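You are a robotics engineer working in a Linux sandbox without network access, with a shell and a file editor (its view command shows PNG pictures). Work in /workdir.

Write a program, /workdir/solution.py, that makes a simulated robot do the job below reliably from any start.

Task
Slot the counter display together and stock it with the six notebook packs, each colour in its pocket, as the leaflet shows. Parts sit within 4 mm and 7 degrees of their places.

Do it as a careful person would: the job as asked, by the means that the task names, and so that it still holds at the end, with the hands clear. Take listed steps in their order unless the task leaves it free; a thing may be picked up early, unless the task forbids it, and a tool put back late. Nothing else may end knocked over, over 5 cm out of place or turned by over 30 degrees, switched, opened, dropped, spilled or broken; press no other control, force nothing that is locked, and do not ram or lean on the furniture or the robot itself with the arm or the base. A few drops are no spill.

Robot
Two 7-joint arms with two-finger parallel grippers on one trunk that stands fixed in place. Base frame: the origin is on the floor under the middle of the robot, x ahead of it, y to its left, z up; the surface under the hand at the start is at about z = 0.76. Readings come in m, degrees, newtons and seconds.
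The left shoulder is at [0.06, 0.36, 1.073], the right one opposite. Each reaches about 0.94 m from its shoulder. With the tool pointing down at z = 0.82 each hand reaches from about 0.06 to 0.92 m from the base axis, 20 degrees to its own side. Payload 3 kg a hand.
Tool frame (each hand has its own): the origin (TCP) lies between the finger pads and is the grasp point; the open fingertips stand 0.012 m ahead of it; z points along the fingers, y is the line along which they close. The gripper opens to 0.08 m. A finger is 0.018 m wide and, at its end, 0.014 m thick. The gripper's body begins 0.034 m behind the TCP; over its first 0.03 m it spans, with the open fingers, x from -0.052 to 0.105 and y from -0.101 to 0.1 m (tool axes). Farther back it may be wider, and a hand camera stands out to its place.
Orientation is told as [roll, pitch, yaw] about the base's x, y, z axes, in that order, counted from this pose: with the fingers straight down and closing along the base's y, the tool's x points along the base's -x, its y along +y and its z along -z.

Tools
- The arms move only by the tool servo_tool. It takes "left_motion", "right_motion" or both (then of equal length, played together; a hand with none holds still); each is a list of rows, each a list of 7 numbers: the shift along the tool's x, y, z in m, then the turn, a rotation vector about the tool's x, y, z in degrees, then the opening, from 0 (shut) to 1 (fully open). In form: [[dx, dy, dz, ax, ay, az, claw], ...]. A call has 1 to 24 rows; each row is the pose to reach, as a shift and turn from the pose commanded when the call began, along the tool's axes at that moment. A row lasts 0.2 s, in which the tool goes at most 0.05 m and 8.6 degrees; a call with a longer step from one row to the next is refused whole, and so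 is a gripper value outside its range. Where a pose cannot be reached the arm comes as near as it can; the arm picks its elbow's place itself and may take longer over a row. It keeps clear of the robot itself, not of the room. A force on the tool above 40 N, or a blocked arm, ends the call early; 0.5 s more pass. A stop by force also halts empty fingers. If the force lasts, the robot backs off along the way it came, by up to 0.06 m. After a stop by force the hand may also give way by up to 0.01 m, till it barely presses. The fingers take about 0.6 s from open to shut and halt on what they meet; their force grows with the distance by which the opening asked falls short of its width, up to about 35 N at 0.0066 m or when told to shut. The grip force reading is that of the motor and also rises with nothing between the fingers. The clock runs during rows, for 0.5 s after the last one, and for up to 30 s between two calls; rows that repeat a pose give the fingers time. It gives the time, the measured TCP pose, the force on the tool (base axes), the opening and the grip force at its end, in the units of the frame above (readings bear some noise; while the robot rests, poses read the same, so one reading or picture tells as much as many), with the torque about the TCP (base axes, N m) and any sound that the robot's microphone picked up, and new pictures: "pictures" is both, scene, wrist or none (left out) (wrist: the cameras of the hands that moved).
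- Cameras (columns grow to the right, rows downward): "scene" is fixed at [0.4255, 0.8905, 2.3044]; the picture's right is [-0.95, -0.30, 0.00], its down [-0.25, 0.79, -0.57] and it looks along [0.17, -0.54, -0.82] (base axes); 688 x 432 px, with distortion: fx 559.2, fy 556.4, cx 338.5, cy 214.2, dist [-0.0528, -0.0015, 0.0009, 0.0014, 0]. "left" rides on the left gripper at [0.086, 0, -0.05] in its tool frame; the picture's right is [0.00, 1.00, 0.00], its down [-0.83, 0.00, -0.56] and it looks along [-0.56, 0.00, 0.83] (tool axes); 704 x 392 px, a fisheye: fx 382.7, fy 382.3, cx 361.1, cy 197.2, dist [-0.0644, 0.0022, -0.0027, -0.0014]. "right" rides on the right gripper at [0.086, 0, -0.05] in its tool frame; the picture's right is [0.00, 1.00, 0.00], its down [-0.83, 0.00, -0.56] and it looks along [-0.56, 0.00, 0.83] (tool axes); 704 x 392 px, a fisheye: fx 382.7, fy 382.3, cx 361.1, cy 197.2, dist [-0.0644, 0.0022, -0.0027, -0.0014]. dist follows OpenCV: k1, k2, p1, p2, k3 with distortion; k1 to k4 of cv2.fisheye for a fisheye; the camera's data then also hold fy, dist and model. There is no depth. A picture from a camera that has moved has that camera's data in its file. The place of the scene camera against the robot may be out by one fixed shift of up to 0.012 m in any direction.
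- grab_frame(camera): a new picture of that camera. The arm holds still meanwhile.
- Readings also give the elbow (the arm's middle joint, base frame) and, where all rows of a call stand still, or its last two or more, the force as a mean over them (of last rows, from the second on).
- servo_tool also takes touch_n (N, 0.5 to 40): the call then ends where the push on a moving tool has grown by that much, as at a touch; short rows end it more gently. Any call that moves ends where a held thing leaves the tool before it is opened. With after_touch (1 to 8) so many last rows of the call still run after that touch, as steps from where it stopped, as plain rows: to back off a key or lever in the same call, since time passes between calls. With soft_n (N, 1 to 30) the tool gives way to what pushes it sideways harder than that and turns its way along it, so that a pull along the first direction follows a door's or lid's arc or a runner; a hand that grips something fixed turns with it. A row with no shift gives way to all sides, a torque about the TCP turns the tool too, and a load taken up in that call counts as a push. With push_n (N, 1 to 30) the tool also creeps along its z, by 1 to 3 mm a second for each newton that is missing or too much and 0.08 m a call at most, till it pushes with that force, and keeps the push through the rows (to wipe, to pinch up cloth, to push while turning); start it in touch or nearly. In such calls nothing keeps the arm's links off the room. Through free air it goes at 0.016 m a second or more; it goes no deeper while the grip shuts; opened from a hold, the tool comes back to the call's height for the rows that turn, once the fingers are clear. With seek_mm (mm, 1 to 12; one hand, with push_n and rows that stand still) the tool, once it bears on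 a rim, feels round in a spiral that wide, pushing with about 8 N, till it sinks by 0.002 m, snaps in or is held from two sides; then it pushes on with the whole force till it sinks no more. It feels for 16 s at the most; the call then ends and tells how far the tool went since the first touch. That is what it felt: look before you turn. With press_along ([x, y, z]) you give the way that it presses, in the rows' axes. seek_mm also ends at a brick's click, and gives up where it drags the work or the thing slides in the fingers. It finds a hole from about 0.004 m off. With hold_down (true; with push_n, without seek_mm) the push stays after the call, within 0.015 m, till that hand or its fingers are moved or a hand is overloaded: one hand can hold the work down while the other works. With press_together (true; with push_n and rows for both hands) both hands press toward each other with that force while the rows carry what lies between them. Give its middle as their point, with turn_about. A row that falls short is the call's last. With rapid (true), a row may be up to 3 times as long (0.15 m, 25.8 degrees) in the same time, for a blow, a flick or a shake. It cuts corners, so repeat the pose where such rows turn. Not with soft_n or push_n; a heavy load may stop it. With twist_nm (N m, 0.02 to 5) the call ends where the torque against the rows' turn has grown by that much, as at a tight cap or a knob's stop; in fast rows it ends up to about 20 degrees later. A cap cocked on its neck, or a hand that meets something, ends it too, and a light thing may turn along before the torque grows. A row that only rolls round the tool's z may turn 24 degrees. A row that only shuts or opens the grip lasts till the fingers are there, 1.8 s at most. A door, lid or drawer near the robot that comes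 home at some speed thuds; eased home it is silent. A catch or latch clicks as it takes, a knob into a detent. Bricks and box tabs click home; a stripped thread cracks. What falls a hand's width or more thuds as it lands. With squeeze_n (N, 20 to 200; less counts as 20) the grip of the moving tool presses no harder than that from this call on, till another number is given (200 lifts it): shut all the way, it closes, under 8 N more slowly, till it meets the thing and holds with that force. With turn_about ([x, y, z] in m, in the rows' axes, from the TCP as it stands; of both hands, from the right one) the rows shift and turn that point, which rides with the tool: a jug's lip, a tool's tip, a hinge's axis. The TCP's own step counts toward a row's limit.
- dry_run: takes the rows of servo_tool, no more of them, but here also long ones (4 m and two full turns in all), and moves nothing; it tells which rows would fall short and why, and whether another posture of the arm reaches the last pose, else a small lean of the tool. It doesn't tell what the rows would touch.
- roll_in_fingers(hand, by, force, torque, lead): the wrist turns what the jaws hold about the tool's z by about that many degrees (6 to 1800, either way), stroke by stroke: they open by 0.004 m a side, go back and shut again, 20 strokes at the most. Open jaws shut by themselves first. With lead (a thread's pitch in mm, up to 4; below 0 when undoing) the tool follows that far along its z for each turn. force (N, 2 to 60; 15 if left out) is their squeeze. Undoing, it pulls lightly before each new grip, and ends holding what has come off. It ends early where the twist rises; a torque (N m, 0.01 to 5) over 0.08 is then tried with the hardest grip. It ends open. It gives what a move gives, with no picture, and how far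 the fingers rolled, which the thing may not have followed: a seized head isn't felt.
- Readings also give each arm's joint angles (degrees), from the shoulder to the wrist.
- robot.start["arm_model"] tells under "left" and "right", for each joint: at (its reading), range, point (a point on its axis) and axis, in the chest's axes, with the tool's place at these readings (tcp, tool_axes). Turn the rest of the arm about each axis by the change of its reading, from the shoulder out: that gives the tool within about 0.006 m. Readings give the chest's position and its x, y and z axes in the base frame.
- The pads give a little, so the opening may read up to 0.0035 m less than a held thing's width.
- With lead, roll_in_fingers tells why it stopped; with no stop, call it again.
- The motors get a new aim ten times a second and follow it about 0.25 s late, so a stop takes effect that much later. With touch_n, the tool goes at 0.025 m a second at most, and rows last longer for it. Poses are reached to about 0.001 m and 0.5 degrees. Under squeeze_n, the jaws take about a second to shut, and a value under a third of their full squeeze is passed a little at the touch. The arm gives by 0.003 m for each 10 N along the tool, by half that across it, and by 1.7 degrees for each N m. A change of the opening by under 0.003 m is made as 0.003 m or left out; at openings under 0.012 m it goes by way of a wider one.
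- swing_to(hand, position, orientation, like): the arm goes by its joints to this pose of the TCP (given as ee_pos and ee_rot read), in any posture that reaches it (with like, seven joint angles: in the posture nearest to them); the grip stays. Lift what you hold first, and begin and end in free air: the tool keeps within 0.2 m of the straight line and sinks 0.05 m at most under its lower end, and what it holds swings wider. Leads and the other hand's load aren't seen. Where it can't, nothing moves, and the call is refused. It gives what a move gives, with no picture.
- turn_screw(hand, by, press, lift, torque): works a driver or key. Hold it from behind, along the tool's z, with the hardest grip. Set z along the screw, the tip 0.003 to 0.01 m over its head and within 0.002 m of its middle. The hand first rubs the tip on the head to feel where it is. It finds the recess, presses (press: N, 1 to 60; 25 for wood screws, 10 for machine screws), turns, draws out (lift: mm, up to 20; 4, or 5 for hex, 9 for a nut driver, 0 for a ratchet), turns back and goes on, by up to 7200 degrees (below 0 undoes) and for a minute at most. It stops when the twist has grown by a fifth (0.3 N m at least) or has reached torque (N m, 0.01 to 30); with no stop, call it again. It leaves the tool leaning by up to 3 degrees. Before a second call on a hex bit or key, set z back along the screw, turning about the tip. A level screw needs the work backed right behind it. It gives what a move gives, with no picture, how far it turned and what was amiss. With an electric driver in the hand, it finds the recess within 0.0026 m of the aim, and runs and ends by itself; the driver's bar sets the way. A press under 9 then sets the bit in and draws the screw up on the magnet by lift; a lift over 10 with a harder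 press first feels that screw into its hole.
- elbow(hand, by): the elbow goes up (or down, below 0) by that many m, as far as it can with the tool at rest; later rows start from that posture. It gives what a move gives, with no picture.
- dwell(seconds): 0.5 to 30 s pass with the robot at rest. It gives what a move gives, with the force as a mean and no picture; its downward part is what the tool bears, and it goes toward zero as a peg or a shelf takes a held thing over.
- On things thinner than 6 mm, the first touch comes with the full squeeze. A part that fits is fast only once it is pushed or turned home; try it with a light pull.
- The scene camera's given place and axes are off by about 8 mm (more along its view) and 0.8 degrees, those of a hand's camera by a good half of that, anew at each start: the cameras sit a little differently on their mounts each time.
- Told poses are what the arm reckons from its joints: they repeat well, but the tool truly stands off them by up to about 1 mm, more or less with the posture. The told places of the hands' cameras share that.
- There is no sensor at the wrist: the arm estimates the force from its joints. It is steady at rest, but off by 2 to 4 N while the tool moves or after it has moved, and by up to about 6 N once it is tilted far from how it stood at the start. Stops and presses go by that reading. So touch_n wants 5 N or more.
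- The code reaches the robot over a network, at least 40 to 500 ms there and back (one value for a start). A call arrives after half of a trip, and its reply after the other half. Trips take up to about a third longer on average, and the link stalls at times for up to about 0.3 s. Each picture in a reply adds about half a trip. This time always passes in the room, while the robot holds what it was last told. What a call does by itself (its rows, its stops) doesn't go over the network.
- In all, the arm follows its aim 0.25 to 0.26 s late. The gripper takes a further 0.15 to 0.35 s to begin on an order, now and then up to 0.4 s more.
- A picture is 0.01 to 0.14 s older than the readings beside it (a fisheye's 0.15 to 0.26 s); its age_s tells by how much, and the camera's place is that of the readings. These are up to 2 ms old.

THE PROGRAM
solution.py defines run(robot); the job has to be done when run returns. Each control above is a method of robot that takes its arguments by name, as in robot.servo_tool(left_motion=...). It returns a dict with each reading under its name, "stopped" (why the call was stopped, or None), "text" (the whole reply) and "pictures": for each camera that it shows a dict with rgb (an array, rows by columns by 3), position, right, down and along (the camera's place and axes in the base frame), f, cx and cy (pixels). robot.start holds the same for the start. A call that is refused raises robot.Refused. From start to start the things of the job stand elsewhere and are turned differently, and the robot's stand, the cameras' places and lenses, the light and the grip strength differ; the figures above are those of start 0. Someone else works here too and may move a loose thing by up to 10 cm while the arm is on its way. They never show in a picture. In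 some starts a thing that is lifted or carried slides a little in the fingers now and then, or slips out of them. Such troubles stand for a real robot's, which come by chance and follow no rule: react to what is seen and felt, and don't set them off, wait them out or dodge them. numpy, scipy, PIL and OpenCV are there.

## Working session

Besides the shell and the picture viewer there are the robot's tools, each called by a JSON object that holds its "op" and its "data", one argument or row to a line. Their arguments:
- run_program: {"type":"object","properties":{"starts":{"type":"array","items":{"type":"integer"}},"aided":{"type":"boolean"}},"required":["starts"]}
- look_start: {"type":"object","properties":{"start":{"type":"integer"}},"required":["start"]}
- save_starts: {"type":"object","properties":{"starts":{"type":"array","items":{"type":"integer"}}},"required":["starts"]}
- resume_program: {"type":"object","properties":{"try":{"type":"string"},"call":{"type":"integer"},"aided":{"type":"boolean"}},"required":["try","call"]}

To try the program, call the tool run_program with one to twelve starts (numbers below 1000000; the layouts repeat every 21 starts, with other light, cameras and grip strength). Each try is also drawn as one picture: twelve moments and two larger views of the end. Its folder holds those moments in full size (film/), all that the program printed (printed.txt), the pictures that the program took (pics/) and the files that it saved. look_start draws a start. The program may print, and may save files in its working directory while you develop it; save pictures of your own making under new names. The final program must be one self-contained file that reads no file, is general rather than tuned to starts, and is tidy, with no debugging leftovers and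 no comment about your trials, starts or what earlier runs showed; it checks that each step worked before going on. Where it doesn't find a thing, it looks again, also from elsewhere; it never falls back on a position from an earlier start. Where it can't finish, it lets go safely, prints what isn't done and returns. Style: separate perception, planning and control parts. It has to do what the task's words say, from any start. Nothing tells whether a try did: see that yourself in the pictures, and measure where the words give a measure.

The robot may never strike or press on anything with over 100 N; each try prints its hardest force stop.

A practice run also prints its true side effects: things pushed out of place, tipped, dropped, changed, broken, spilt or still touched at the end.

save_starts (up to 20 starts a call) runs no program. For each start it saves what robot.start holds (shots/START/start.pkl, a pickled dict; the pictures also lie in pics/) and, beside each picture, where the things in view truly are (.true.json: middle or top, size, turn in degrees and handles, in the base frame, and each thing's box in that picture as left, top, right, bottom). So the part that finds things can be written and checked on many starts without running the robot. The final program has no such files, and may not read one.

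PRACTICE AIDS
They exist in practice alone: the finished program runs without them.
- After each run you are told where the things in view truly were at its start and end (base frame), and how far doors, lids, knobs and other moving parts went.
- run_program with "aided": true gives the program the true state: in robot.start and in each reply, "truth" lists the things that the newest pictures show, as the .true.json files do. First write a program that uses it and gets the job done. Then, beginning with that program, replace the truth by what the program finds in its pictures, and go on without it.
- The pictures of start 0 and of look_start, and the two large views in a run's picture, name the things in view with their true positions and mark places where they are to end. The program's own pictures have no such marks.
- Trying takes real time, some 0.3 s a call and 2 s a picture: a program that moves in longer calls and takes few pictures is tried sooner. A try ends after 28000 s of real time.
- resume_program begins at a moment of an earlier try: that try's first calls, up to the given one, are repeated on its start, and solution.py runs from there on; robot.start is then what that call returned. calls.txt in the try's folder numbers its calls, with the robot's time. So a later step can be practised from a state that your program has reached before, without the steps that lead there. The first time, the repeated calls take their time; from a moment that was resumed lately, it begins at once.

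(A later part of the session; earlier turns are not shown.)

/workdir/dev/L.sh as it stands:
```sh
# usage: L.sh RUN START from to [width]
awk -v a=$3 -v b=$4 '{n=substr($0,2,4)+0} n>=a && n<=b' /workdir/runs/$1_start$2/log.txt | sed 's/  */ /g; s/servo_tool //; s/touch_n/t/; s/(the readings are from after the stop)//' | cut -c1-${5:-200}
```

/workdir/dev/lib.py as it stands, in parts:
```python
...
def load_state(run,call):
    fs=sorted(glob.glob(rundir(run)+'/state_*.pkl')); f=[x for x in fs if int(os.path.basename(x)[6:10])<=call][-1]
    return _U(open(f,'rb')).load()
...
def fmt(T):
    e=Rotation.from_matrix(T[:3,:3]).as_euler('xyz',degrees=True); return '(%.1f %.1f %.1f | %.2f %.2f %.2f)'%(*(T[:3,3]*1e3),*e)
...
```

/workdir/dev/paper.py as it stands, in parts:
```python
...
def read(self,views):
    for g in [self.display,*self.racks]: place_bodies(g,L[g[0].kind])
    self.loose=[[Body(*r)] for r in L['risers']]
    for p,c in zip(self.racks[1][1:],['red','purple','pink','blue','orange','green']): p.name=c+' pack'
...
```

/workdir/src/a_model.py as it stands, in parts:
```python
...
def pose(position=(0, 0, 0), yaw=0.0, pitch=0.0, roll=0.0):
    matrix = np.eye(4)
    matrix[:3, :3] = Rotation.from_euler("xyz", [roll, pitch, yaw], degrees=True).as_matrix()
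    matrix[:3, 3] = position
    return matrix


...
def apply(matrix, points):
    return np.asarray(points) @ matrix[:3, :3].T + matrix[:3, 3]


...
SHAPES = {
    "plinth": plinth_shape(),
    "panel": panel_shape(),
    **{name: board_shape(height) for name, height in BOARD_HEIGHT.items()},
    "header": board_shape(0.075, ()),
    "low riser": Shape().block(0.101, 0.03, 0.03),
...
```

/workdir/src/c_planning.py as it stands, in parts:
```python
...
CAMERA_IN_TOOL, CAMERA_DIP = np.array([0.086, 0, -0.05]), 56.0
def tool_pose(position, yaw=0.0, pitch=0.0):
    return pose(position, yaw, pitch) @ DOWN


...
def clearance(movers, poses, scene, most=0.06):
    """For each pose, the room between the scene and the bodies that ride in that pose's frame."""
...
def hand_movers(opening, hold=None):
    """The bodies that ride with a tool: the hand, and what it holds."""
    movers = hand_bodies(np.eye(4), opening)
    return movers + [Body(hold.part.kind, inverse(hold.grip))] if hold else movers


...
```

```bash
cd /workdir; for s in 44 32 47 42 38 35; do echo == $s; grep -a "STOP\|two hands\|turn\|expected\|Trouble\|TRAVEL\| drag" runs/035_start$s/log.txt | grep -av "STOP.*touch" | cut -c1-330; done | head -150
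```

```text
== 44
[  58  148.0]  drag plinth right 20 (703.7 -74.1 798.0 | 0.00 0.00 90.00) (377.1 -54.0 798.0 | 0.00 0.00 90.00)
[  64  163.1]    . servo_tool {'push_n': 16, 'press_along': [0.0017453283658983086, 0.0017453257076118663, 0.9999969538288953]} STOP row 6 (right hand): the force on the tool passed its limit at 40 N (the readings are from after the stop); the commanded pose is now the measured one r [ 0.6978 -0.0744  0.7974] F[0.2, -0.6, 0.2] w
[  64  163.1]   expected (776.6 -79.4 760.0 | 0.00 0.00 85.23)
[  68  169.7]  dragged to (778.9 -79.2 760.0 | 0.00 0.00 84.34)
[  68  169.7]  drag plinth right 20 (699.5 -74.2 798.0 | 0.00 0.00 90.00) (377.4 -53.8 798.0 | 0.00 0.00 90.00)
[  74  186.1]   expected (463.3 -59.2 760.0 | 0.00 0.00 84.34)
[  78  192.6]  dragged to (468.5 -62.7 760.0 | 0.00 0.00 82.10)
[  78  192.6]  turn from (468.5 -62.7 760.0 | 0.00 0.00 82.10)
[ 101  256.2]   two hands 10 Q [50.4, 17.3, -4.7, 150.2, 5.7, 12.9, 2.4] [62.0, 37.5, -40.0, 125.4, 46.5, 33.0, -185.0] F [ 1.7 -0.7 -0.5] [0.7 0.6 0.5] miss 0.8 0.8
[ 102  261.1]    . servo_tool {} STOP row 22 (left hand): the force on the tool passed its limit at 40 N (the readings are from after the stop); the commanded pose is now the measured one l [0.5057 0.0935 0.7867] F[0.4, -0.3, 0.9] w0.0 r [ 0.4277 -0.2118  0.7878] F[0.4, -0.5, 1.0] w0.0
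[ 102  261.1]   two hands 28 Q [24.9, 26.3, 5.2, 132.1, -5.8, 21.8, -54.4] [82.7, 26.2, -48.8, 150.2, 59.7, 22.4, -141.1] F [ 0.4 -0.3  0.9] [ 0.4 -0.5  1. ] miss 54.5 51.9
[ 102  261.1]   expected (468.5 -62.7 760.0 | -0.00 0.00 9.17)
[ 103  262.6]   two hands 3 Q [23.4, 16.3, 7.1, 133.6, -3.6, 30.3, -56.0] [112.3, 16.3, -83.2, 155.2, 36.7, 27.5, -124.2] F [1.4 0.  0.6] [ 1.  -1.3 -0.3] miss 0.5 0.7
[ 107  273.1]  turned True (462.7 -61.5 760.0 | -0.00 0.00 30.68)
[ 107  273.1]  turn from (462.7 -61.5 760.0 | -0.00 0.00 30.68)
[ 117  306.0]   two hands 10 Q [49.6, 25.3, -13.6, 135.4, 16.9, 20.6, -37.6] [67.9, 23.7, -38.0, 147.6, 48.4, 19.4, -165.0] F [-0.7 -0.7  0.1] [-0.8 -0.5  1. ] miss 0.2 0.0
[ 118  310.4]   two hands 18 Q [38.5, 35.9, -5.7, 113.5, 6.8, 31.0, -74.5] [90.9, 18.9, -43.6, 157.8, 57.7, 15.5, -115.4] F [0.3 0.2 0.3] [ 0.3 -0.7 -0.1] miss 0.7 0.6
[ 118  310.4]   expected (462.7 -61.5 760.0 | -0.00 -0.00 -12.42)
[ 119  312.1]   two hands 3 Q [38.9, 27.3, -6.6, 115.1, 5.1, 38.0, -73.4] [146.6, 14.0, -104.4, 162.9, 34.5, 24.7, -97.7] F [ 0.7  0.8 -0.8] [-0.5 -0.4  0. ] miss 0.6 0.6
[ 123  323.7]  turned True (463.5 -60.4 760.0 | -0.00 0.00 -9.02)
[ 123  323.7]  turn from (463.5 -60.4 760.0 | -0.00 0.00 -9.02)
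[ 131  352.8]   two hands 10 Q [52.4, 16.4, -0.5, 152.2, 0.7, 11.6, 12.3] [34.3, 33.9, -12.9, 118.6, 14.6, 29.1, 19.9] F [0.3 0.2 0.7] [-0.1 -0.3  0.1] miss 0.6 0.5
[ 133  360.2]   two hands 30 Q [13.1, 28.4, 13.8, 129.4, -16.5, 23.6, -76.6] [56.4, 15.1, -24.8, 157.9, 37.6, 10.3, 82.2] F [ 0.2 -1.5  0.3] [ 1.  -0.6  0. ] miss 0.6 0.6
[ 133  360.2]   expected (463.5 -60.4 760.0 | -0.00 -0.00 -87.11)
[ 134  361.7]   two hands 3 Q [9.5, 18.7, 18.4, 131.1, -11.3, 31.5, -80.4] [71.4, -4.2, -51.0, 161.9, -9.3, 20.9, 116.2] F [ 0.5 -0.2 -0.9] [-0.1 -1.  -0.2] miss 0.5 0.4
[ 137  368.0]  turned True (459.7 -59.5 760.0 | -0.00 -0.00 -84.33)
[ 137  368.0]  drag plinth right 20 (539.6 -60.1 798.0 | 0.00 0.00 90.00) (614.2 -60.6 798.0 | 0.00 0.00 90.00)
[ 143  388.4]   expected (530.6 -56.4 760.0 | 0.00 0.00 -84.33)
[ 147  394.9]  dragged to (524.8 -56.9 760.0 | -0.00 -0.00 -81.78)
[ 147  394.9]  drag plinth right 20 (445.2 -61.8 798.0 | 0.00 0.00 90.00) (392.4 -65.1 798.0 | 0.00 0.00 90.00)
[ 153  410.9]   expected (476.5 -58.8 760.0 | 0.00 0.00 -81.78)
[ 157  417.4]  dragged to (495.9 -67.7 760.0 | -0.00 -0.00 -88.31)
[ 157  417.4]  drag plinth right 20 (574.9 -49.8 798.0 | 0.00 0.00 90.00) (611.1 -41.6 798.0 | 0.00 0.00 90.00)
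[ 163  433.6]   expected (530.1 -60.6 760.0 | 0.00 0.00 -88.31)
[ 167  439.9]  dragged to (528.0 -71.7 760.0 | -0.00 -0.00 -80.08)
[ 167  439.9]  drag plinth right 20 (444.1 -53.2 798.0 | 0.00 0.00 90.00) (387.9 -40.7 798.0 | 0.00 0.00 90.00)
[ 173  455.6]   expected (475.6 -59.7 760.0 | 0.00 0.00 -80.08)
[ 177  461.9]  dragged to (482.9 -80.0 760.0 | -0.00 -0.00 -89.88)
[ 177  461.9]  drag plinth right 20 (562.3 -46.3 798.0 | 0.00 0.00 90.00) (612.3 -25.1 798.0 | 0.00 0.00 90.00)
[ 183  477.8]   expected (533.0 -58.8 760.0 | 0.00 0.00 -89.88)
[ 187  484.1]  dragged to (530.8 -60.9 760.0 | -0.00 -0.00 -89.08)
[ 187  484.1] DEV STOP
== 32
[  59  149.8]  drag tall riser right 11 (593.3 -289.4 832.0 | -0.00 -15.00 -30.00) (608.9 -252.5 832.0 | -0.00 -15.00 -30.00)
[  66  168.5]   expected (601.3 -271.3 760.0 | 0.00 0.00 67.18)
[  70  174.6]  dragged to (601.8 -269.5 760.0 | -0.00 -0.00 66.42)
[  90  217.7]  drag plinth right 20 (725.7 -105.7 798.0 | 0.00 0.00 90.00) (375.4 -83.8 798.0 | 0.00 0.00 90.00)
[  96  233.1]   expected (460.7 -87.0 760.0 | 0.00 0.00 92.57)
[ 100  239.5]  dragged to (463.3 -89.5 760.0 | 0.00 0.00 91.00)
[ 100  239.5]  turn from (463.3 -89.5 760.0 | 0.00 0.00 91.00)
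[ 110  266.6]   two hands 10 Q [63.6, 43.1, -31.0, 109.0, 35.1, 37.6, -168.3] [33.3, 9.6, -2.4, 166.6, 8.2, 3.7, 21.5] F [1.2 0.2 2.2] [1.1 0.4 1.6] miss 0.2 0.4
[ 112  275.1]   two hands 36 Q [105.6, 30.4, -45.5, 141.7, 55.3, 26.3, -69.9] [2.3, 31.1, 14.2, 124.5, -16.6, 26.1, -68.6] F [ 2.  -1.5  1.8] [0.9 0.7 0.9] miss 0.9 0.8
[ 112  275.1]   expected (463.3 -89.5 760.0 | 0.00 -0.00 -172.16)
[ 113  276.4]   two hands 3 Q [122.0, 19.9, -65.5, 145.8, 37.5, 30.9, -57.3] [-0.9, 21.7, 18.2, 126.3, -12.0, 33.5, -71.9] F [ 0.5 -1.4  0.7] [ 1.5  0.6 -0.6] miss 0.4 0.7
[ 119  291.3]  turned True (465.1 -86.4 760.0 | 0.00 -0.00 -174.44)
[ 119  291.3]  turn from (465.1 -86.4 760.0 | 0.00 -0.00 -174.44)
[ 142  346.1]   two hands 10 Q [39.5, 42.8, -6.8, 100.4, 7.7, 37.2, 33.8] [36.2, 8.8, -0.4, 168.5, -1.4, 2.6, 31.7] F [0.5 0.4 3.8] [0.2 0.6 0.1] miss 0.4 0.3
[ 144  352.8]   two hands 27 Q [58.6, 23.3, -18.7, 140.6, 23.9, 18.4, 91.7] [-1.3, 19.4, 12.0, 146.8, -14.9, 14.8, -48.6] F [0.4 0.  2.2] [ 2.6  1.8 -0.5] miss 0.4 0.4
[ 144  352.8]   expected (465.1 -86.4 760.0 | -0.00 -0.00 -106.89)
[ 145  354.0]   two hands 3 Q [65.2, 11.6, -27.6, 143.1, 11.8, 26.8, 100.6] [-6.3, 7.0, 19.0, 148.7, -4.9, 24.9, -56.0] F [ 1.4 -0.4  1.1] [0.8 0.1 0.2] miss 0.7 0.6
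[ 150  365.7]  turned True (466.5 -86.7 760.0 | -0.00 -0.00 -109.94)
[ 150  365.7]  turn from (466.5 -86.7 760.0 | -0.00 -0.00 -109.94)
[ 159  393.5]   two hands 10 Q [41.3, 45.7, -7.5, 94.9, 8.6, 39.8, 39.3] [55.8, 10.0, -10.1, 165.9, 20.5, 4.6, -44.6] F [1.4 0.8 2.1] [ 0.3 -0.4  0.4] miss 0.2 0.5
[ 160  396.3]   two hands 11 Q [44.1, 39.2, -11.7, 108.1, 12.8, 34.2, 54.3] [40.0, 9.8, -5.9, 166.9, 14.5, 3.4, -69.9] F [ 0.6 -0.8  1.4] [2.2 0.1 0.2] miss 0.3 0.6
[ 160  396.3]   expected (466.5 -86.7 760.0 | -0.00 -0.00 -90.00)
[ 161  397.6]   two hands 3 Q [46.7, 31.3, -15.0, 109.5, 11.5, 40.9, 55.0] [45.6, -9.0, -18.1, 169.3, -9.0, 19.3, -53.9] F [ 1.3 -0.1  0.7] [1.6 0.  0.7] miss 0.6 0.8
[ 164  402.7]  turned True (466.2 -85.0 760.0 | -0.00 -0.00 -92.83)
[ 164  402.7]  drag plinth right 20 (545.5 -91.2 798.0 | 0.00 0.00 90.00) (613.1 -96.5 798.0 | 0.00 0.00 90.00)
[ 171  419.9]    . servo_tool {'push_n': 16, 'press_along': [0.003490651415223732, -0.0017453177327606355, 0.9999923845803573]} STOP row 6 (right hand): the force on the tool passed its limit at 40 N (the readings are from after the stop); the commanded pose is now the measured one r [ 0.5475 -0.0913  0.799 ] F[-0.3, 0.5, 1.0] w
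[ 171  419.9]   expected (468.0 -84.4 760.0 | 0.00 0.00 -92.83)
[ 175  426.1]  dragged to (467.1 -85.9 760.0 | -0.00 -0.00 -92.37)
[ 175  426.1]  drag plinth right 20 (546.5 -91.1 798.0 | 0.00 0.00 90.00) (613.1 -95.5 798.0 | 0.00 0.00 90.00)
[ 181  438.4]    . servo_tool {'push_n': 16, 'press_along': [0.0017453283658983086, 0.0017453257076118663, 0.9999969538288953]} STOP row 7 (right hand): the force on the tool passed its limit at 40 N (the readings are from after the stop); the commanded pose is now the measured one r [ 0.5516 -0.0906  0.7987] F[-0.5, 0.3, 0.2] w
[ 181  438.4]   expected (472.3 -86.2 760.0 | 0.00 0.00 -92.37)
[ 185  444.6]  dragged to (471.5 -87.3 760.0 | -0.00 -0.00 -90.99)
[ 185  444.6]  drag plinth right 20 (550.9 -91.0 798.0 | 0.00 0.00 90.00) (613.0 -93.8 798.0 | 0.00 0.00 90.00)
[ 191  460.1]   expected (534.6 -88.1 760.0 | 0.00 0.00 -90.99)
[ 195  466.5]  dragged to (527.8 -94.6 760.0 | -0.00 -0.00 -85.15)
[ 195  466.5] DEV STOP
== 47
[  42  104.5]  drag low riser right 11 (577.1 -232.5 802.0 | 0.00 0.00 0.00) (560.4 -243.5 802.0 | 0.00 0.00 0.00)
[  48  121.0]   expected (577.9 -231.7 760.0 | 0.00 0.00 63.27)
[  52  126.3]  dragged to (577.9 -229.7 760.0 | -0.00 -0.00 63.58)
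[  68  161.5]  drag plinth right 20 (643.8 -23.5 798.0 | 0.00 0.00 90.00) (340.3 18.8 798.0 | 0.00 0.00 90.00)
[  74  177.2]   expected (463.7 2.5 760.0 | 0.00 0.00 -2.00)
[  79  188.3]  dragged to (467.9 3.0 760.0 | -0.00 0.00 -2.27)
[  79  188.3]  turn from (467.9 3.0 760.0 | -0.00 0.00 -2.27)
[  88  215.8]   two hands 10 Q [42.3, 13.2, 4.2, 159.1, -7.4, 7.6, 21.5] [53.4, 44.0, -27.7, 105.4, 31.3, 38.3, -140.5] F [-1.3 -0.5 -2.6] [-0.8  0.2  0.7] miss 0.5 0.7
[  90  223.9]   two hands 34 Q [0.5, 28.0, 18.9, 131.5, -22.5, 23.6, -81.7] [86.0, 23.1, -43.7, 151.5, 54.9, 19.4, -69.0] F [-1.8 -1.  -1.9] [0.2 0.6 2.1] miss 0.8 0.4
[  90  223.9]   expected (467.9 3.0 760.0 | -0.00 -0.00 -90.00)
[  91  225.3]   two hands 3 Q [-4.4, 17.9, 25.3, 133.6, -14.8, 31.3, -87.3] [120.6, 9.8, -84.5, 156.8, 24.3, 24.3, -46.5] F [-0.6  0.3 -2.1] [-1.1 -0.5 -0.3] miss 0.8 0.9
[  97  242.3]  turned True (469.6 4.9 760.0 | -0.00 0.00 -86.23)
[  97  242.3]  drag plinth right 20 (549.7 -1.6 798.0 | 0.00 0.00 90.00) (613.7 -6.8 798.0 | 0.00 0.00 90.00)
[ 102  260.9]   expected (535.4 0.6 760.0 | 0.00 0.00 -86.23)
[ 106  271.7]  dragged to (528.9 -12.7 760.0 | -0.00 0.00 -74.45)
[ 106  271.7]  drag plinth left 20 (440.6 8.1 798.0 | 0.00 0.00 -90.00) (383.4 21.6 798.0 | 0.00 0.00 -90.00)
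[ 112  288.3]   expected (477.8 -2.8 760.0 | 0.00 0.00 -74.45)
[ 117  300.0]  dragged to (481.7 -2.6 760.0 | -0.00 -0.00 -72.89)
[ 117  300.0]  turn from (481.7 -2.6 760.0 | -0.00 -0.00 -72.89)
[ 125  323.1]   two hands 10 Q [43.2, 24.1, -16.5, 138.4, 19.9, 19.6, -63.8] [54.5, 21.3, -23.6, 145.7, 29.7, 16.7, -103.3] F [-1.1 -1.4 -1.9] [ 0.3 -0.2  1.8] miss 0.7 0.4
[ 126  325.8]   two hands 10 Q [37.3, 28.8, -12.7, 128.6, 15.0, 24.0, -77.7] [62.0, 18.2, -24.9, 151.9, 33.1, 13.8, -84.2] F [-0.2 -0.4 -2.5] [-0.6 -1.3  1.1] miss 0.4 0.6
[ 126  325.8]   expected (481.7 -2.6 760.0 | -0.00 -0.00 -90.00)
[ 127  327.0]   two hands 3 Q [41.5, 19.0, -18.0, 130.4, 10.8, 31.9, -74.7] [77.5, 2.8, -46.4, 155.5, 4.9, 22.7, -63.5] F [-0.9 -1.6 -3.1] [0.7 0.  1. ] miss 0.6 0.5
[ 131  336.3]  turned True (479.8 -0.9 760.0 | -0.00 -0.00 -86.95)
[ 131  336.3]  drag plinth left 20 (559.3 0.5 798.0 | 0.00 0.00 -90.00) (612.5 1.5 798.0 | 0.00 0.00 -90.00)
[ 136  353.1]    . servo_tool {'push_n': 16, 'press_along': [-0.001745328365898309, -0.0, 0.9999984769132877]} STOP row 13 (left hand): the force on the tool passed its limit at 40 N (the readings are from after the stop); the commanded pose is now the measured one l [ 0.5786 -0.0005  0.7985] F[-0.1, -1.7, -0.9] w0.0
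[ 136  353.1]   expected (498.8 -1.9 760.0 | 0.00 0.00 -86.95)
[ 141  365.7]  dragged to (499.6 7.8 760.0 | -0.00 -0.00 -95.04)
[ 141  365.7]  drag plinth right 20 (577.6 -12.2 798.0 | 0.00 0.00 90.00) (609.9 -20.5 798.0 | 0.00 0.00 90.00)
[ 147  382.2]   expected (531.6 3.2 760.0 | 0.00 0.00 -95.04)
[ 153  396.2]  dragged to (528.0 -0.1 760.0 | -0.00 0.00 -90.38)
[ 153  396.2] DEV STOP
== 42
[  46  129.6]  drag plinth right 20 (625.9 -56.5 798.0 | 0.00 0.00 90.00) (338.7 -44.2 798.0 | 0.00 0.00 90.00)
[  53  152.1]   expected (465.2 -48.3 760.0 | 0.00 0.00 136.11)
[  57  159.4]  dragged to (466.2 -48.3 760.0 | 0.00 -0.00 135.90)
[  57  159.4]  turn from (466.2 -48.3 760.0 | 0.00 -0.00 135.90)
[  83  231.7]   two hands 10 Q [70.0, 30.9, -34.0, 132.9, 40.5, 26.3, -161.5] [38.8, 17.1, -12.0, 151.5, 16.2, 12.2, -4.3] F [ 0.2 -1.7 -0.8] [-1.2  0.5  0.3] miss 0.4 0.2
[  84  236.8]   two hands 20 Q [95.4, 26.3, -42.6, 145.7, 51.7, 22.5, -108.3] [24.1, 28.4, -2.4, 127.9, 3.1, 23.8, -46.4] F [-0.8 -0.2 -1.5] [-1.8  1.4 -0.6] miss 0.8 0.7
[  84  236.8]   expected (466.2 -48.3 760.0 | 0.00 -0.00 -174.54)
[  85  239.1]   two hands 3 Q [114.8, 14.0, -66.5, 150.0, 28.9, 27.4, -91.9] [24.3, 18.7, -2.8, 129.5, 1.9, 31.9, -45.6] F [ 0.2  0.6 -0.7] [-0.5  2.2  0. ] miss 0.5 0.3
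[  90  255.0]  turned True (465.0 -47.8 760.0 | 0.00 -0.00 -179.15)
[  90  255.0]  turn from (465.0 -47.8 760.0 | 0.00 -0.00 -179.15)
[  98  280.4]   two hands 10 Q [38.8, 41.9, -8.4, 102.3, 9.3, 36.6, 25.9] [40.2, 10.6, 2.4, 164.5, -6.3, 5.1, 18.1] F [0.4 0.  0.2] [-0.9 -1.   0. ] miss 0.5 0.6
[  99  285.8]    . servo_tool {} STOP row 22 (right hand): the force on the tool passed its limit at 40 N (the readings are from after the stop); the commanded pose is now the measured one l [0.4968 0.1127 0.7868] F[-1.6, -2.0, -1.1] w0.0 r [ 0.4268 -0.2136  0.7843] F[-4.7, -1.3, -2.2] w0.0099
[  99  285.8]   two hands 29 Q [51.8, 26.3, -19.1, 134.9, 23.4, 21.5, 65.4] [7.0, 15.7, 10.9, 154.7, -16.7, 10.5, -48.0] F [-1.6 -2.  -1.1] [-4.7 -1.3 -2.2] miss 63.0 67.9
[  99  285.8]   expected (465.0 -47.8 760.0 | -0.00 -0.00 -104.38)
[ 100  287.3]   two hands 3 Q [57.0, 15.7, -26.2, 136.9, 14.1, 29.5, 72.1] [0.6, 1.2, 20.9, 157.0, -1.1, 21.9, -59.5] F [-0.2  0.4 -1.4] [-1.  -2.  -1.4] miss 1.5 1.3
[ 104  297.5]  turned True (459.2 -45.0 760.0 | -0.00 -0.00 -127.92)
[ 104  297.5]  turn from (459.2 -45.0 760.0 | -0.00 -0.00 -127.92)
[ 112  323.9]   two hands 10 Q [54.7, 27.1, -23.0, 134.8, 28.1, 22.4, -90.3] [47.3, 15.5, -18.8, 156.2, 27.4, 10.1, -80.0] F [-0.5 -0.3 -0.1] [-0.6 -1.1 -1.9] miss 0.3 0.6
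[ 113  325.9]    . servo_tool {} STOP row 6 (right hand): the force on the tool passed its limit at 40 N (the readings are from after the stop); the commanded pose is now the measured one l [0.4807 0.1228 0.7868] F[-1.5, -0.1, -0.6] w0.0 r [ 0.4358 -0.2126  0.7862] F[-2.9, -3.5, -1.0] w0.0099
[ 113  325.9]   two hands 17 Q [58.1, 25.4, -24.1, 138.2, 28.2, 20.4, -82.7] [45.0, 16.9, -18.2, 152.7, 25.1, 12.5, -84.1] F [-1.5 -0.1 -0.6] [-2.9 -3.5 -1. ] miss 93.2 95.1
[ 113  325.9]   expected (459.2 -45.0 760.0 | -0.00 -0.00 -90.00)
[ 114  327.4]   two hands 3 Q [64.7, 14.1, -33.3, 140.6, 15.2, 28.0, -73.3] [53.1, 2.4, -31.2, 155.3, 3.3, 22.9, -68.3] F [ 0.4 -0.6 -1.3] [ 0.3 -1.1 -2.2] miss 1.0 1.7
[ 118  337.8]  turned True (457.4 -43.6 760.0 | -0.00 -0.00 -123.58)
[ 118  337.8]  turn from (457.4 -43.6 760.0 | -0.00 -0.00 -123.58)
[ 126  363.1]   two hands 10 Q [54.6, 25.3, -22.4, 137.6, 26.6, 21.1, -84.4] [48.2, 16.4, -20.6, 154.3, 28.2, 11.7, -85.7] F [ 0.4 -1.5  0.1] [-2.  -1.2  0.5] miss 0.7 0.2
[ 127  367.2]   two hands 16 Q [71.3, 18.8, -27.1, 151.4, 35.7, 14.4, -49.6] [36.6, 24.9, -15.6, 136.6, 19.2, 20.4, -115.8] F [-0.4 -1.4 -0.1] [-1.1 -0.4 -1.6] miss 1.0 0.2
[ 127  367.2]   expected (457.4 -43.6 760.0 | -0.00 -0.00 -90.00)
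[ 128  368.9]   two hands 3 Q [84.9, 2.9, -47.1, 155.4, 5.3, 22.6, -27.1] [40.3, 14.0, -20.9, 138.7, 10.6, 28.6, -109.4] F [ 0.2  0.  -1.2] [-1.9 -0.8 -0.1] miss 0.7 1.0
[ 132  380.1]  turned True (458.0 -44.5 760.0 | -0.00 -0.00 -93.72)
[ 132  380.1]  drag plinth right 20 (537.3 -50.6 798.0 | 0.00 0.00 90.00) (613.6 -56.4 798.0 | 0.00 0.00 90.00)
[ 138  396.4]    . servo_tool {'push_n': 16, 'press_along': [0.0017453283658983088, -0.0, 0.9999984769132877]} STOP row 12 (right hand): the force on the tool passed its limit at 40 N (the readings are from after the stop); the commanded pose is now the measured one r [ 0.5632 -0.0507  0.7989] F[-2.7, -1.7, 1.2] w0.0101
[ 138  396.4]   expected (482.8 -44.3 760.0 | 0.00 0.00 -93.72)
[ 142  403.4]  dragged to (478.4 -55.1 760.0 | -0.00 -0.00 -84.94)
[ 142  403.4]  drag plinth right 20 (557.6 -47.3 798.0 | 0.00 0.00 90.00) (612.2 -41.9 798.0 | 0.00 0.00 90.00)
[ 148  421.6]   expected (533.5 -47.1 760.0 | 0.00 0.00 -84.94)
[ 152  428.8]  dragged to (528.7 -52.9 760.0 | -0.00 -0.00 -79.39)
```

```bash
cd /workdir; for s in 38 35; do echo == $s; grep -a "STOP\|two hands\|turn\|Trouble\|TRAVEL\| drag" runs/035_start$s/log.txt | grep -av "STOP.*touch" | sed -e "s/'press_along.*\]}//; s/the force on the tool passed its limit//; s/(the readings.*measured one//" | cut -c1-260; done; echo; sed -n '/\[  4[0-9] /,/\[  6[0-9] /p' runs/035_start42/log.txt | cut -c1-250 | head -20; grep -a "push_n': 16" runs/0{27,28,31}_start*/log.txt | grep -ac STOP;  grep -a "push_n': 16" runs/0{27,28,31}_start*/log.txt | wc -l
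```

```text
== 38
[  27   79.9]    . servo_tool {'touch_n': 8.0} STOP row 15 (right hand):  at 60 N  r [ 0.3901 -0.3381  0.7857] F[-1.6, -0.4, 1.2] w0.0292
[  28   81.3]    . servo_tool {'squeeze_n': 200} STOP row 1 (right hand):  at 40 N  r [ 0.3902 -0.3383  0.7847] F[-1.8, 0.2, 0.3] w0.0413
[  31   87.6]  drag plinth left 20 (605.7 55.5 798.0 | 0.00 0.00 -90.00) (318.1 43.4 798.0 | 0.00 0.00 -90.00)
[  41  113.4]  dragged to (467.6 49.2 760.0 | -0.00 0.00 -30.48)
[  41  113.4]  turn from (467.6 49.2 760.0 | -0.00 0.00 -30.48)
[  65  175.2]   two hands 10 Q [50.2, 11.7, -14.7, 162.5, 26.9, 6.9, -51.3] [54.5, 35.9, -25.5, 119.2, 29.4, 30.8, -111.9] F [-2.  -0.2  1.5] [-0.7 -0.6  1.5] miss 0.7 0.8
[  67  181.5]   two hands 24 Q [25.9, 24.8, -7.4, 135.6, 8.7, 20.0, -108.9] [81.5, 22.5, -36.2, 148.3, 45.3, 18.5, -56.5] F [-0.2 -1.2 -0.4] [-0.5 -0.5  1.3] miss 0.8 0.7
[  68  182.8]   two hands 3 Q [27.3, 14.1, -9.5, 137.3, 4.5, 28.9, -105.7] [99.8, 7.6, -60.5, 152.8, 15.9, 24.3, -35.0] F [ 0.5 -1.4  0.2] [-0.2  1.1 -0.7] miss 0.7 0.5
[  72  193.8]  turned True (461.7 52.3 760.0 | -0.00 0.00 -85.71)
[  72  193.8]  drag plinth left 20 (541.6 49.6 798.0 | 0.00 0.00 -90.00) (614.0 47.2 798.0 | 0.00 0.00 -90.00)
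[  82  217.1]  dragged to (519.5 61.6 760.0 | -0.00 0.00 -96.92)
[  82  217.1]  drag plinth left 20 (436.9 40.1 798.0 | 0.00 0.00 -90.00) (389.6 27.8 798.0 | 0.00 0.00 -90.00)
[  92  239.5]  dragged to (476.0 76.7 760.0 | -0.00 0.00 -83.01)
[  92  239.5]  turn from (476.0 76.7 760.0 | -0.00 0.00 -83.01)
[ 115  298.7]   two hands 10 Q [53.8, 28.7, -34.2, 137.1, 41.4, 24.0, -128.7] [59.8, 21.7, -18.6, 143.6, 24.0, 17.2, -77.4] F [-1.4  0.6  2.4] [-1.8 -0.3  1.7] miss 0.8 0.2
[ 116  300.8]   two hands 7 Q [51.4, 30.2, -32.5, 133.3, 38.5, 25.6, -133.0] [63.3, 20.8, -19.3, 145.5, 24.8, 16.2, -68.9] F [-1.1 -1.8 -0.8] [-0.6  0.9  0.7] miss 0.5 0.9
[ 117  302.1]   two hands 3 Q [61.0, 20.4, -44.5, 135.9, 27.1, 32.1, -124.9] [71.1, 8.2, -30.3, 148.0, 9.6, 25.3, -57.7] F [-0.3 -1.5  0.9] [ 0.2 -1.1 -0.1] miss 0.7 0.2
[ 121  313.4]  turned True (474.3 81.4 760.0 | -0.00 0.00 -87.51)
[ 121  313.4]  drag plinth left 20 (555.9 35.4 798.0 | 0.00 0.00 -90.00) (614.9 2.1 798.0 | 0.00 0.00 -90.00)
[ 131  337.1]  dragged to (531.3 50.8 760.0 | -0.00 0.00 -87.94)
[ 131  337.1] DEV STOP
== 35
[  53  143.8]  drag tall riser right 11 (564.8 -329.3 832.0 | 0.00 -15.00 30.00) (590.5 -405.1 832.0 | 0.00 -15.00 30.00)
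[  63  164.9]  dragged to (585.8 -384.2 760.0 | -0.00 -0.00 108.18)
[  66  171.7]  drag plinth left 20 (714.4 47.6 798.0 | 0.00 0.00 -90.00) (373.9 51.0 798.0 | 0.00 0.00 -90.00)
[  76  196.1]  dragged to (493.1 59.5 760.0 | -0.00 -0.00 -70.06)
[  76  196.1]  turn from (493.1 59.5 760.0 | -0.00 -0.00 -70.06)
[  97  249.1]   two hands 10 Q [51.8, 25.2, -30.1, 141.0, 37.6, 20.9, -111.8] [58.8, 25.9, -23.8, 137.1, 28.6, 21.3, -99.9] F [-2.4  0.7  0.3] [-0.3 -0.1  0.2] miss 0.4 0.4
[  98  252.0]   two hands 11 Q [45.6, 30.6, -26.8, 129.7, 32.1, 26.0, -127.3] [69.4, 22.8, -27.2, 144.0, 34.3, 18.8, -78.9] F [-0.8  1.2  0.6] [ 0.4 -0.9  0.6] miss 0.7 0.4
[  99  253.3]   two hands 3 Q [53.1, 20.9, -36.2, 132.2, 23.2, 32.8, -121.0] [79.3, 10.1, -40.8, 147.0, 15.4, 26.4, -65.0] F [-0.5  0.8  0.4] [-0.2 -0.8 -0.3] miss 0.9 0.6
[ 103  264.8]  turned True (490.7 62.6 760.0 | -0.00 -0.00 -86.79)
[ 103  264.8]  drag plinth left 20 (571.8 36.6 798.0 | 0.00 0.00 -90.00) (613.4 23.3 798.0 | 0.00 0.00 -90.00)
[ 110  280.1]    . servo_tool {'push_n': 16,  STOP row 8 (left hand):  at 40 N  l [0.5793 0.0334 0.7976] F[-1.4, 1.0, 1.9] w0.0
[ 114  286.3]  dragged to (491.7 62.8 760.0 | -0.00 0.00 -86.79)
[ 114  286.3]  drag plinth left 20 (572.9 35.7 798.0 | 0.00 0.00 -90.00) (613.4 22.1 798.0 | 0.00 0.00 -90.00)
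[ 120  299.9]    . servo_tool {'push_n': 16,  STOP row 10 (left hand):  at 40 N  l [0.5839 0.031  0.7977] F[-2.1, 1.0, 2.6] w0.0
[ 124  306.4]  dragged to (491.2 62.0 760.0 | -0.00 -0.00 -86.87)
[ 124  306.4]  drag plinth left 20 (572.2 37.0 798.0 | 0.00 0.00 -90.00) (613.3 24.3 798.0 | 0.00 0.00 -90.00)
[ 130  319.8]    . servo_tool {'push_n': 16,  STOP row 8 (left hand):  at 40 N  l [0.5786 0.0338 0.7976] F[-0.1, 1.4, 0.5] w0.0099
[ 134  326.9]  dragged to (491.6 62.7 760.0 | -0.00 0.00 -86.83)
[ 134  326.9]  drag plinth left 20 (572.7 35.9 798.0 | 0.00 0.00 -90.00) (613.4 22.5 798.0 | 0.00 0.00 -90.00)
[ 140  341.1]    . servo_tool {'push_n': 16,  STOP row 12 (left hand):  at 42 N  l [0.5874 0.0305 0.7979] F[-0.4, 1.4, 1.5] w0.0
[ 144  347.6]  dragged to (491.0 62.3 760.0 | -0.00 0.00 -86.83)
[ 144  347.6]  drag plinth left 20 (572.0 36.8 798.0 | 0.00 0.00 -90.00) (613.4 23.7 798.0 | 0.00 0.00 -90.00)
[ 150  360.5]    . servo_tool {'push_n': 16,  STOP row 7 (left hand):  at 40 N  l [0.5757 0.0349 0.7978] F[-0.6, 1.8, 0.9] w0.0092
[ 154  367.1]  dragged to (491.8 62.7 760.0 | -0.00 0.00 -86.84)
[ 154  367.1]  drag plinth left 20 (572.9 35.8 798.0 | 0.00 0.00 -90.00) (613.4 22.3 798.0 | 0.00 0.00 -90.00)
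[ 160  380.0]    . servo_tool {'push_n': 16,  STOP row 6 (left hand):  at 48 N  l [0.575  0.0345 0.7979] F[-1.4, 1.4, 0.7] w0.0
[ 164  386.9]  dragged to (491.5 62.3 760.0 | -0.00 0.00 -86.78)
[ 164  386.9]  drag plinth left 20 (572.6 36.4 798.0 | 0.00 0.00 -90.00) (613.4 23.3 798.0 | 0.00 0.00 -90.00)
[ 170  400.9]    . servo_tool {'push_n': 16,  STOP row 11 (left hand):  at 40 N  l [0.5847 0.032  0.7977] F[-2.4, 0.9, 2.5] w0.0099
[ 174  407.4]  dragged to (491.7 63.0 760.0 | -0.00 0.00 -86.86)
[ 174  407.4]  drag plinth left 20 (572.9 35.4 798.0 | 0.00 0.00 -90.00) (613.4 21.6 798.0 | 0.00 0.00 -90.00)
[ 180  420.7]    . servo_tool {'push_n': 16,  STOP row 8 (left hand):  at 40 N  l [0.5781 0.0329 0.7981] F[-1.6, 1.7, 1.9] w0.0
[ 184  427.4]  dragged to (492.0 62.9 760.0 | -0.00 0.00 -86.79)
[ 184  427.4]  drag plinth left 20 (573.2 35.3 798.0 | 0.00 0.00 -90.00) (613.4 21.7 798.0 | 0.00 0.00 -90.00)
[ 194  449.9]  dragged to (512.8 55.5 760.0 | -0.00 0.00 -86.79)
[ 194  449.9] DEV STOP

[  41  120.5]    . servo_tool {'touch_n': 8.0} STOP row 16 (left hand): touch l [0.4147 0.2108 0.7846] F[-0.8, 0.3, 1.8] w0.0294
[  41  120.5]   lower 37.0 left 8.2
[  46  129.6]  drag plinth right 20 (625.9 -56.5 798.0 | 0.00 0.00 90.00) (338.7 -44.2 798.0 | 0.00 0.00 90.00)
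[  52  146.8]    . servo_tool {'touch_n': 6} STOP row 11 (right hand): touch r [ 0.6258 -0.0567  0.7986] F[-0.5, -1.8, -0.9] w0.0
[  52  146.8]   lower 16.0 left 8.0
[  53  152.1]    . servo_tool {'push_n': 16, 'press_along': [-0.0, -0.0, 1.0]}  r [ 0.3451 -0.0434  0.7984] F[13.8, -1.0, 15.7] w0.0
[  53  152.1]   expected (465.2 -48.3 760.0 | 0.00 0.00 136.11)
[  57  159.4]  dragged to (466.2 -48.3 760.0 | 0.00 -0.00 135.90)
[  57  159.4]  turn from (466.2 -48.3 760.0 | 0.00 -0.00 135.90)
[  60  170.7]   confirm tall riser True (2.85 -2.57 0.00 | 0.00 0.00 0.04) sup 0.87
0
7
```

```bash
cd /workdir; bash dev/L.sh 035 38 10 32 400; sed -n 24,30p runs/035_start38/calls.txt | cut -c1-400; cat dev/why.py
```

```text
[ 14 22.2] mounts (-0.30 -0.94 -6.38 | -0.49 -0.21 -0.21) (-3.38 -5.14 -6.74 | -0.22 -0.43 0.22) plinth (745.4 59.6 760.0 | -0.00 -0.00 -30.67)
[ 14 22.2] mounts (-0.52 -0.50 -7.37 | -0.36 -0.22 -0.26) (-3.70 -4.98 -7.01 | -0.18 -0.41 0.18) plinth (744.7 59.4 760.0 | -0.00 -0.00 -30.61)
[ 14 22.2] read -> None 
[ 14 22.2] ===== bring_plinth
[ 16 58.3] confirm low riser True (-2.05 -5.89 0.00 | 0.00 -0.00 0.07) sup 0.85
[ 19 65.3] . {'t': 8.0} r [ 0.4789 -0.1005 0.7781] F[-1.6, -1.3, 1.3] w0.041
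[ 24 71.1] close_on low riser right (0.0 0.0 18.0 | 0.00 0.00 0.00) tool (478.7 -99.8 778.0 | -0.00 -0.00 112.36) True w 0.0296
[ 24 71.1] lift low riser right
[ 25 73.2] put_down low riser (390.0 -338.2 760.0 | 0.00 0.00 90.00)
[ 27 79.9] . {'t': 8.0} STOP row 15 (right hand): the force on the tool passed its limit at 60 N ; the commanded pose is now the measured one r [ 0.3901 -0.3381 0.7857] F[-1.6, -0.4, 1.2] w0.0292
[ 27 79.9] lower 37.0 left 8.7
[ 28 81.3] . {'squeeze_n': 200} STOP row 1 (right hand): the force on the tool passed its limit at 40 N ; the commanded pose is now the measured one r [ 0.3902 -0.3383 0.7847] F[-1.8, 0.2, 0.3] w0.0413
[ 31 87.6] confirm plinth True (0.31 2.64 0.00 | 0.00 0.00 -0.01) sup 0.99
[ 31 87.6] drag plinth left 20 (605.7 55.5 798.0 | 0.00 0.00 -90.00) (318.1 43.4 798.0 | 0.00 0.00 -90.00)
24 71.1 s servo_tool
25 73.2 s servo_tool
26 76.2 s servo_tool
27 79.9 s servo_tool
28 81.3 s servo_tool
29 82.8 s servo_tool
30 87.6 s servo_tool
import sys; sys.path.insert(0,'/workdir/dev')
from lib import *
import lib
globals().update({k:v for k,v in vars(lib).items() if not k.startswith('__')})
def why(run,call):
    job=load_state(run,call); t=job.table
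    step=job.steps_left()[0]; part=step.part or job.choose(step)
    print('==',run,call,step.name,fmt(part.pose),'snags',len(part.snags),'held',job.held)
    scene=[b for b in t.scene() if b is not part]
    print('plinth',fmt(t.display[0].pose),[(g[0].kind,fmt(g[0].pose)) for g in t.groups[1:]])
    opts=all_grasps(part.kind); print('all',len(opts))
    r=in_reach(opts,part.pose); print('reach',len(r))
    a=with_room(r,part.pose,[TABLE],(0,)); print('table only',len(a))
    for backs in ((0,),(0,0.015,0.03),(0,0.015,0.03,STAND_OFF)):
        w=with_room(r,part.pose,[*scene,TABLE],backs); print('room',backs,len(w))
    u=ways_to_take(part,opts,t.scene()); print('ways',len(u))
    for g in u[:6]: print('   ',g.hand,fmt(g.grip@DOWN),'tilt %.0f'%tilt_of(part.pose@g.grip),'cost %.1f'%g.cost,g.width,g.depth)
    goal=job.goal_for(part,step); print('direct',len(goal.ways(u)),'takers',len(goal.ways(opts)))
    return job,part,u,goal
if __name__=='__main__':
    for a in sys.argv[1:]:
        run,call=a.split(':'); why(run,int(call))
```

```bash
cd /workdir; grep -aB3 "lower 37.0 left" runs/035_start*/log.txt | grep -a "put_down\|left [0-9-]\|STOP" | sed -e "s/.*log.txt.//" | cut -c1-170 | paste - - - | awk '{$1=$1};1' | sed -e 's/\[ *[0-9]* *[0-9.]*\]//g; s/. servo_tool {.touch_n.: 8.0}//' | cut -c1-220
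```

```text
 put_down tall riser (440.0 -373.8 760.0 | 0.00 0.00 0.00)   STOP row 20 (right hand): touch r [ 0.4397 -0.3738 0.7917] F[0.3, -0.4, 2.0] w0.0295  lower 37.0 left 1.2
 put_down low riser (490.0 176.2 760.0 | 0.00 0.00 180.00)  lower 37.0 left 2.2  put_down low riser (490.0 276.2 760.0 | 0.00 0.00 0.00)
  STOP row 20 (left hand): touch l [0.49 0.2761 0.7775] F[3.0, 0.8, 3.0] w0.0295  lower 37.0 left 1.9  put_down tall riser (540.0 -473.8 760.0 | 0.00 0.00 180.00)
 lower 37.0 left 1.0  put_down tall riser (415.0 -473.8 760.0 | 0.00 0.00 90.00)   STOP row 20 (right hand): touch r [ 0.4158 -0.4743 0.7914] F[0.8, 0.1, 1.2] w0.0295
 lower 37.0 left 0.6  put_down tall riser (490.0 304.6 760.0 | 0.00 0.00 0.00)  lower 37.0 left 2.6
 put_down low riser (465.0 -195.4 760.0 | 0.00 0.00 0.00)  lower 37.0 left 1.7  put_down low riser (415.0 -295.4 760.0 | 0.00 0.00 0.00)
  STOP row 20 (right hand): touch r [ 0.4155 -0.2953 0.7778] F[0.1, -1.3, 0.7] w0.0297  lower 37.0 left 1.0  put_down tall riser (415.0 404.6 760.0 | 0.00 0.00 0.00)
  STOP row 20 (left hand): touch l [0.4155 0.4035 0.7923] F[-0.4, 1.3, 0.2] w0.0297  lower 37.0 left 2.3  put_down low riser (390.0 -338.2 760.0 | 0.00 0.00 90.00)
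  STOP row 15 (right hand): the force on the tool passed its limit at 60 N (the readings are from after the stop); the comman  lower 37.0 left 8.7  put_down tall riser (440.0 411.8 760.0 | 0.00 0.00 0.00)
 lower 37.0 left 0.9  put_down low riser (490.0 511.8 760.0 | 0.00 0.00 180.00)  lower 37.0 left 1.6
 put_down tall riser (390.0 -388.2 760.0 | 0.00 0.00 90.00)   STOP row 9 (right hand): touch r [ 0.3908 -0.3882 0.8209] F[-1.1, -1.7, -0.4] w0.0292  lower 37.0 left 30.7
 put_down low riser (415.0 211.8 760.0 | 0.00 0.00 0.00)   STOP row 16 (left hand): touch l [0.4147 0.2108 0.7846] F[-0.8, 0.3, 1.8] w0.0294  lower 37.0 left 8.2
 put_down tall riser (540.0 -363.2 760.0 | 0.00 0.00 0.00)  lower 37.0 left 2.0  put_down tall riser (490.0 -328.8 760.0 | 0.00 0.00 0.00)
  STOP row 20 (right hand): touch r [ 0.4904 -0.3287 0.7924] F[-0.4, -0.4, 0.5] w0.0292  lower 37.0 left 2.0  put_down tall riser (515.0 -428.8 760.0 | 0.00 0.00 0.00)
  STOP row 5 (right hand): touch r [ 0.5154 -0.4293 0.8262] F[1.1, -0.6, 1.2] w0.0284  lower 37.0 left 36.3  put_down low riser (490.0 346.2 760.0 | 0.00 0.00 0.00)
  STOP row 20 (left hand): touch l [0.49 0.3461 0.7779] F[0.6, 0.5, 1.3] w0.0295  lower 37.0 left 2.6  put_down tall riser (390.0 -428.8 760.0 | 0.00 0.00 90.00)
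  STOP row 20 (right hand): touch r [ 0.3901 -0.4288 0.7928] F[0.5, -0.9, 2.8] w0.0292  lower 37.0 left 2.4  put_down tall riser (515.0 310.0 760.0 | 0.00 0.00 0.00)
  STOP row 20 (left hand): touch l [0.5152 0.3099 0.7916] F[0.2, -1.1, 0.9] w0.0295  lower 37.0 left 1.6  put_down low riser (390.0 285.0 760.0 | 0.00 0.00 90.00)
  STOP row 20 (left hand): touch l [0.3903 0.2549 0.7783] F[-1.2, -1.6, -1.9] w0.0298  lower 37.0 left 1.7  put_down low riser (390.0 -290.0 760.0 | 0.00 0.00 -90.00)
  STOP row 20 (right hand): touch r [ 0.3899 -0.2598 0.7892] F[-0.3, -0.4, 0.7] w0.0295  lower 37.0 left 2.6  put_down tall riser (565.0 -389.8 760.0 | 0.00 0.00 90.00)
 lower 37.0 left 2.6  put_down low riser (440.0 160.2 760.0 | 0.00 0.00 0.00)  lower 37.0 left 1.4
 put_down low riser (490.0 260.2 760.0 | 0.00 0.00 0.00)  lower 37.0 left 0.4
```

```bash
cd /workdir; head -14 runs/035_start38/log.txt | cut -c1-200;  bash dev/L.sh 035 38 41 64 300; ls runs/035_start38/ runs/035_start38/film
```

```text
[   0    0.0] ===== survey
[  14   22.2] mounts (-0.30 -0.94 -6.38 | -0.49 -0.21 -0.21) (-3.38 -5.14 -6.74 | -0.22 -0.43 0.22) plinth (745.4 59.6 760.0 | -0.00 -0.00 -30.67)
[  14   22.2] mounts (-0.52 -0.50 -7.37 | -0.36 -0.22 -0.26) (-3.70 -4.98 -7.01 | -0.18 -0.41 0.18) plinth (744.7 59.4 760.0 | -0.00 -0.00 -30.61)
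[  14   22.2] read -> None 
      plinth (744.7 59.4 760.0 | -0.00 -0.00 -30.61) sup 0.96 
      board rack (755.2 366.3 760.0 | -0.00 -0.00 -89.83) sup 0.79 
      pack rack (737.2 -273.2 760.0 | 0.00 -0.00 -92.00) sup 0.80 
      post stand (937.8 -267.0 760.0 | -0.00 -0.00 -98.77) sup 0.80 
      tall riser (447.7 -226.3 760.0 | 0.00 0.00 173.45) sup 0.90 
      tall riser (550.6 -329.6 760.0 | 0.00 0.00 146.66) sup 0.89 
      low riser (472.5 -100.2 760.0 | -0.00 -0.00 112.29) sup 0.91 
      low riser (536.0 287.7 760.0 | 0.00 -0.00 -0.25) sup 0.85 ['red pack', 'purple pack', 'pink pack', 'blue pack', 'orange pack', 'green pack']
[  14   22.2] ===== bring_plinth
[  16   58.3]   confirm low riser True (-2.05 -5.89 0.00 | 0.00 -0.00 0.07) sup 0.85
[ 41 113.4] dragged to (467.6 49.2 760.0 | -0.00 0.00 -30.48)
[ 41 113.4] turn from (467.6 49.2 760.0 | -0.00 0.00 -30.48)
[ 44 122.9] confirm tall riser True (-4.11 -0.78 0.00 | -0.00 -0.00 0.17) sup 0.83
[ 47 130.6] . {'t': 8.0} l [ 0.452 -0.2258 0.792 ] F[-0.9, -1.7, 0.5] w0.041
[ 49 133.1] close_on tall riser left (0.0 0.0 32.0 | 0.00 0.00 0.00) tool (451.9 -226.0 792.0 | 0.00 0.00 173.62) True w 0.0296
[ 49 133.1] lift tall riser left
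[ 50 135.2] put_down tall riser (440.0 411.8 760.0 | 0.00 0.00 0.00)
[ 54 148.2] . {'t': 8.0} l [0.4404 0.413 0.7914] F[-3.1, -0.9, 5.8] w0.0296
[ 54 148.2] lower 37.0 left 0.9
[ 58 156.6] unwind left [-28.4, -28.3, -4.8, 148.5, -2.4, 59.8, -31.4] -> [13.4, -39.1, -42.8, 147.5, -28.0, 65.8, -9.9] 2.1s
[ 60 160.2] unwind right [-45.9, -29.3, 11.8, 149.0, 6.8, 59.9, -39.0] -> [13.3, -38.7, -42.6, 147.3, -27.7, 66.0, -10.1] 2.7s
runs/035_start38/:
calls.txt
film
film.png
log.txt
pics
printed.txt
solution.py
state_0000_survey.pkl
state_0014_bring_plinth.pkl
state_0131_calibrate.pkl

runs/035_start38/film:
00_0s.png
01_19s.png
02_71s.png
03_81s.png
04_102s.png
05_131s.png
06_157s.png
07_184s.png
08_224s.png
09_251s.png
10_299s.png
11_337s.png
```

View /workdir/runs/035_start38/film/03_81s.png

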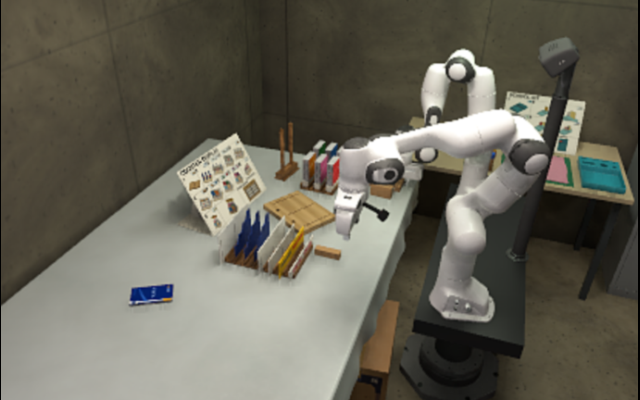

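```bash
cd /workdir; cat > /tmp/q.py <<'E'
exec(open('/workdir/dev/lib.py').read())
job=load_state('035_start38',14); t=job.table
low=[g[0] for g in t.loose if g[0].kind=='low riser' and g[0].pose[1,3]<0][0]
tool=pose((0.39,-0.3382,0.76),90)@tool_pose((0,0,0.018))
for tl in (tool, tool@pose(yaw=180)):
  print(fmt(tl), apply(tl,CAMERA_IN_TOOL))
  for g in t.loose:
    if g[0] is not low: print(g[0].kind,fmt(g[0].pose),clearance(hand_movers(0.041),tl,g))
print(SHAPES['tall riser'].size)
E
python /tmp/q.py; sed -n 415,440p src/a_model.py
```

```text
(390.0 -338.2 778.0 | 180.00 0.00 -90.00) [ 0.39   -0.4242  0.828 ]
tall riser (447.7 -226.3 760.0 | 0.00 0.00 173.45) [0.0456]
tall riser (550.6 -329.6 760.0 | 0.00 0.00 146.66) [0.008]
low riser (536.0 287.7 760.0 | 0.00 -0.00 -0.25) [0.06]
(390.0 -338.2 778.0 | 180.00 0.00 90.00) [ 0.39   -0.2522  0.828 ]
tall riser (447.7 -226.3 760.0 | 0.00 0.00 173.45) [-0.0054]
tall riser (550.6 -329.6 760.0 | 0.00 0.00 146.66) [0.008]
low riser (536.0 287.7 760.0 | 0.00 -0.00 -0.25) [0.06]
[0.101 0.03  0.06 ]
    shape = Shape()
    for side in (-1, 1):
        for x, inner, outer, z0, z1 in ((0.009, 0, 0.017, 0.003, FINGER_TIP),
                                        (0.0095, 0, 0.021, -0.009, 0.003),
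                                        (0.0105, 0.002, 0.0265, -0.034, -0.009)):
            y0, y1 = sorted((side * (opening / 2 + inner), side * (opening / 2 + outer)))
            shape.fill([-x, y0, z0], [x, y1, z1])
    return shape


PALM = (Shape()
        .fill([-0.021, -0.102, -0.05], [0.021, 0.102, -0.034])
        .fill([-0.032, -0.104, -0.105], [0.032, 0.104, -0.05])
        .fill([-0.053, -0.04, -0.075], [-0.028, 0.04, -0.034])
        .fill([0.03, -0.015, -0.1], [0.07, 0.015, -0.055])
        .fill([0.065, -0.025, -0.075], [0.106, 0.025, -0.034])
        .fill([-0.05, -0.05, -0.28], [0.05, 0.05, -0.105]))


LOWER_ARM = (Shape()                            # from the wrist, with y toward the other arm
             .fill([-0.055, -0.06, -0.36], [0.055, 0.06, 0.1])
             .fill([-0.05, 0.06, -0.2], [0.05, 0.13, 0.055]))


def hand_bodies(tool, opening):
    return [Body("fingers", tool, finger_shape(opening)), Body("palm", tool, PALM)]
```

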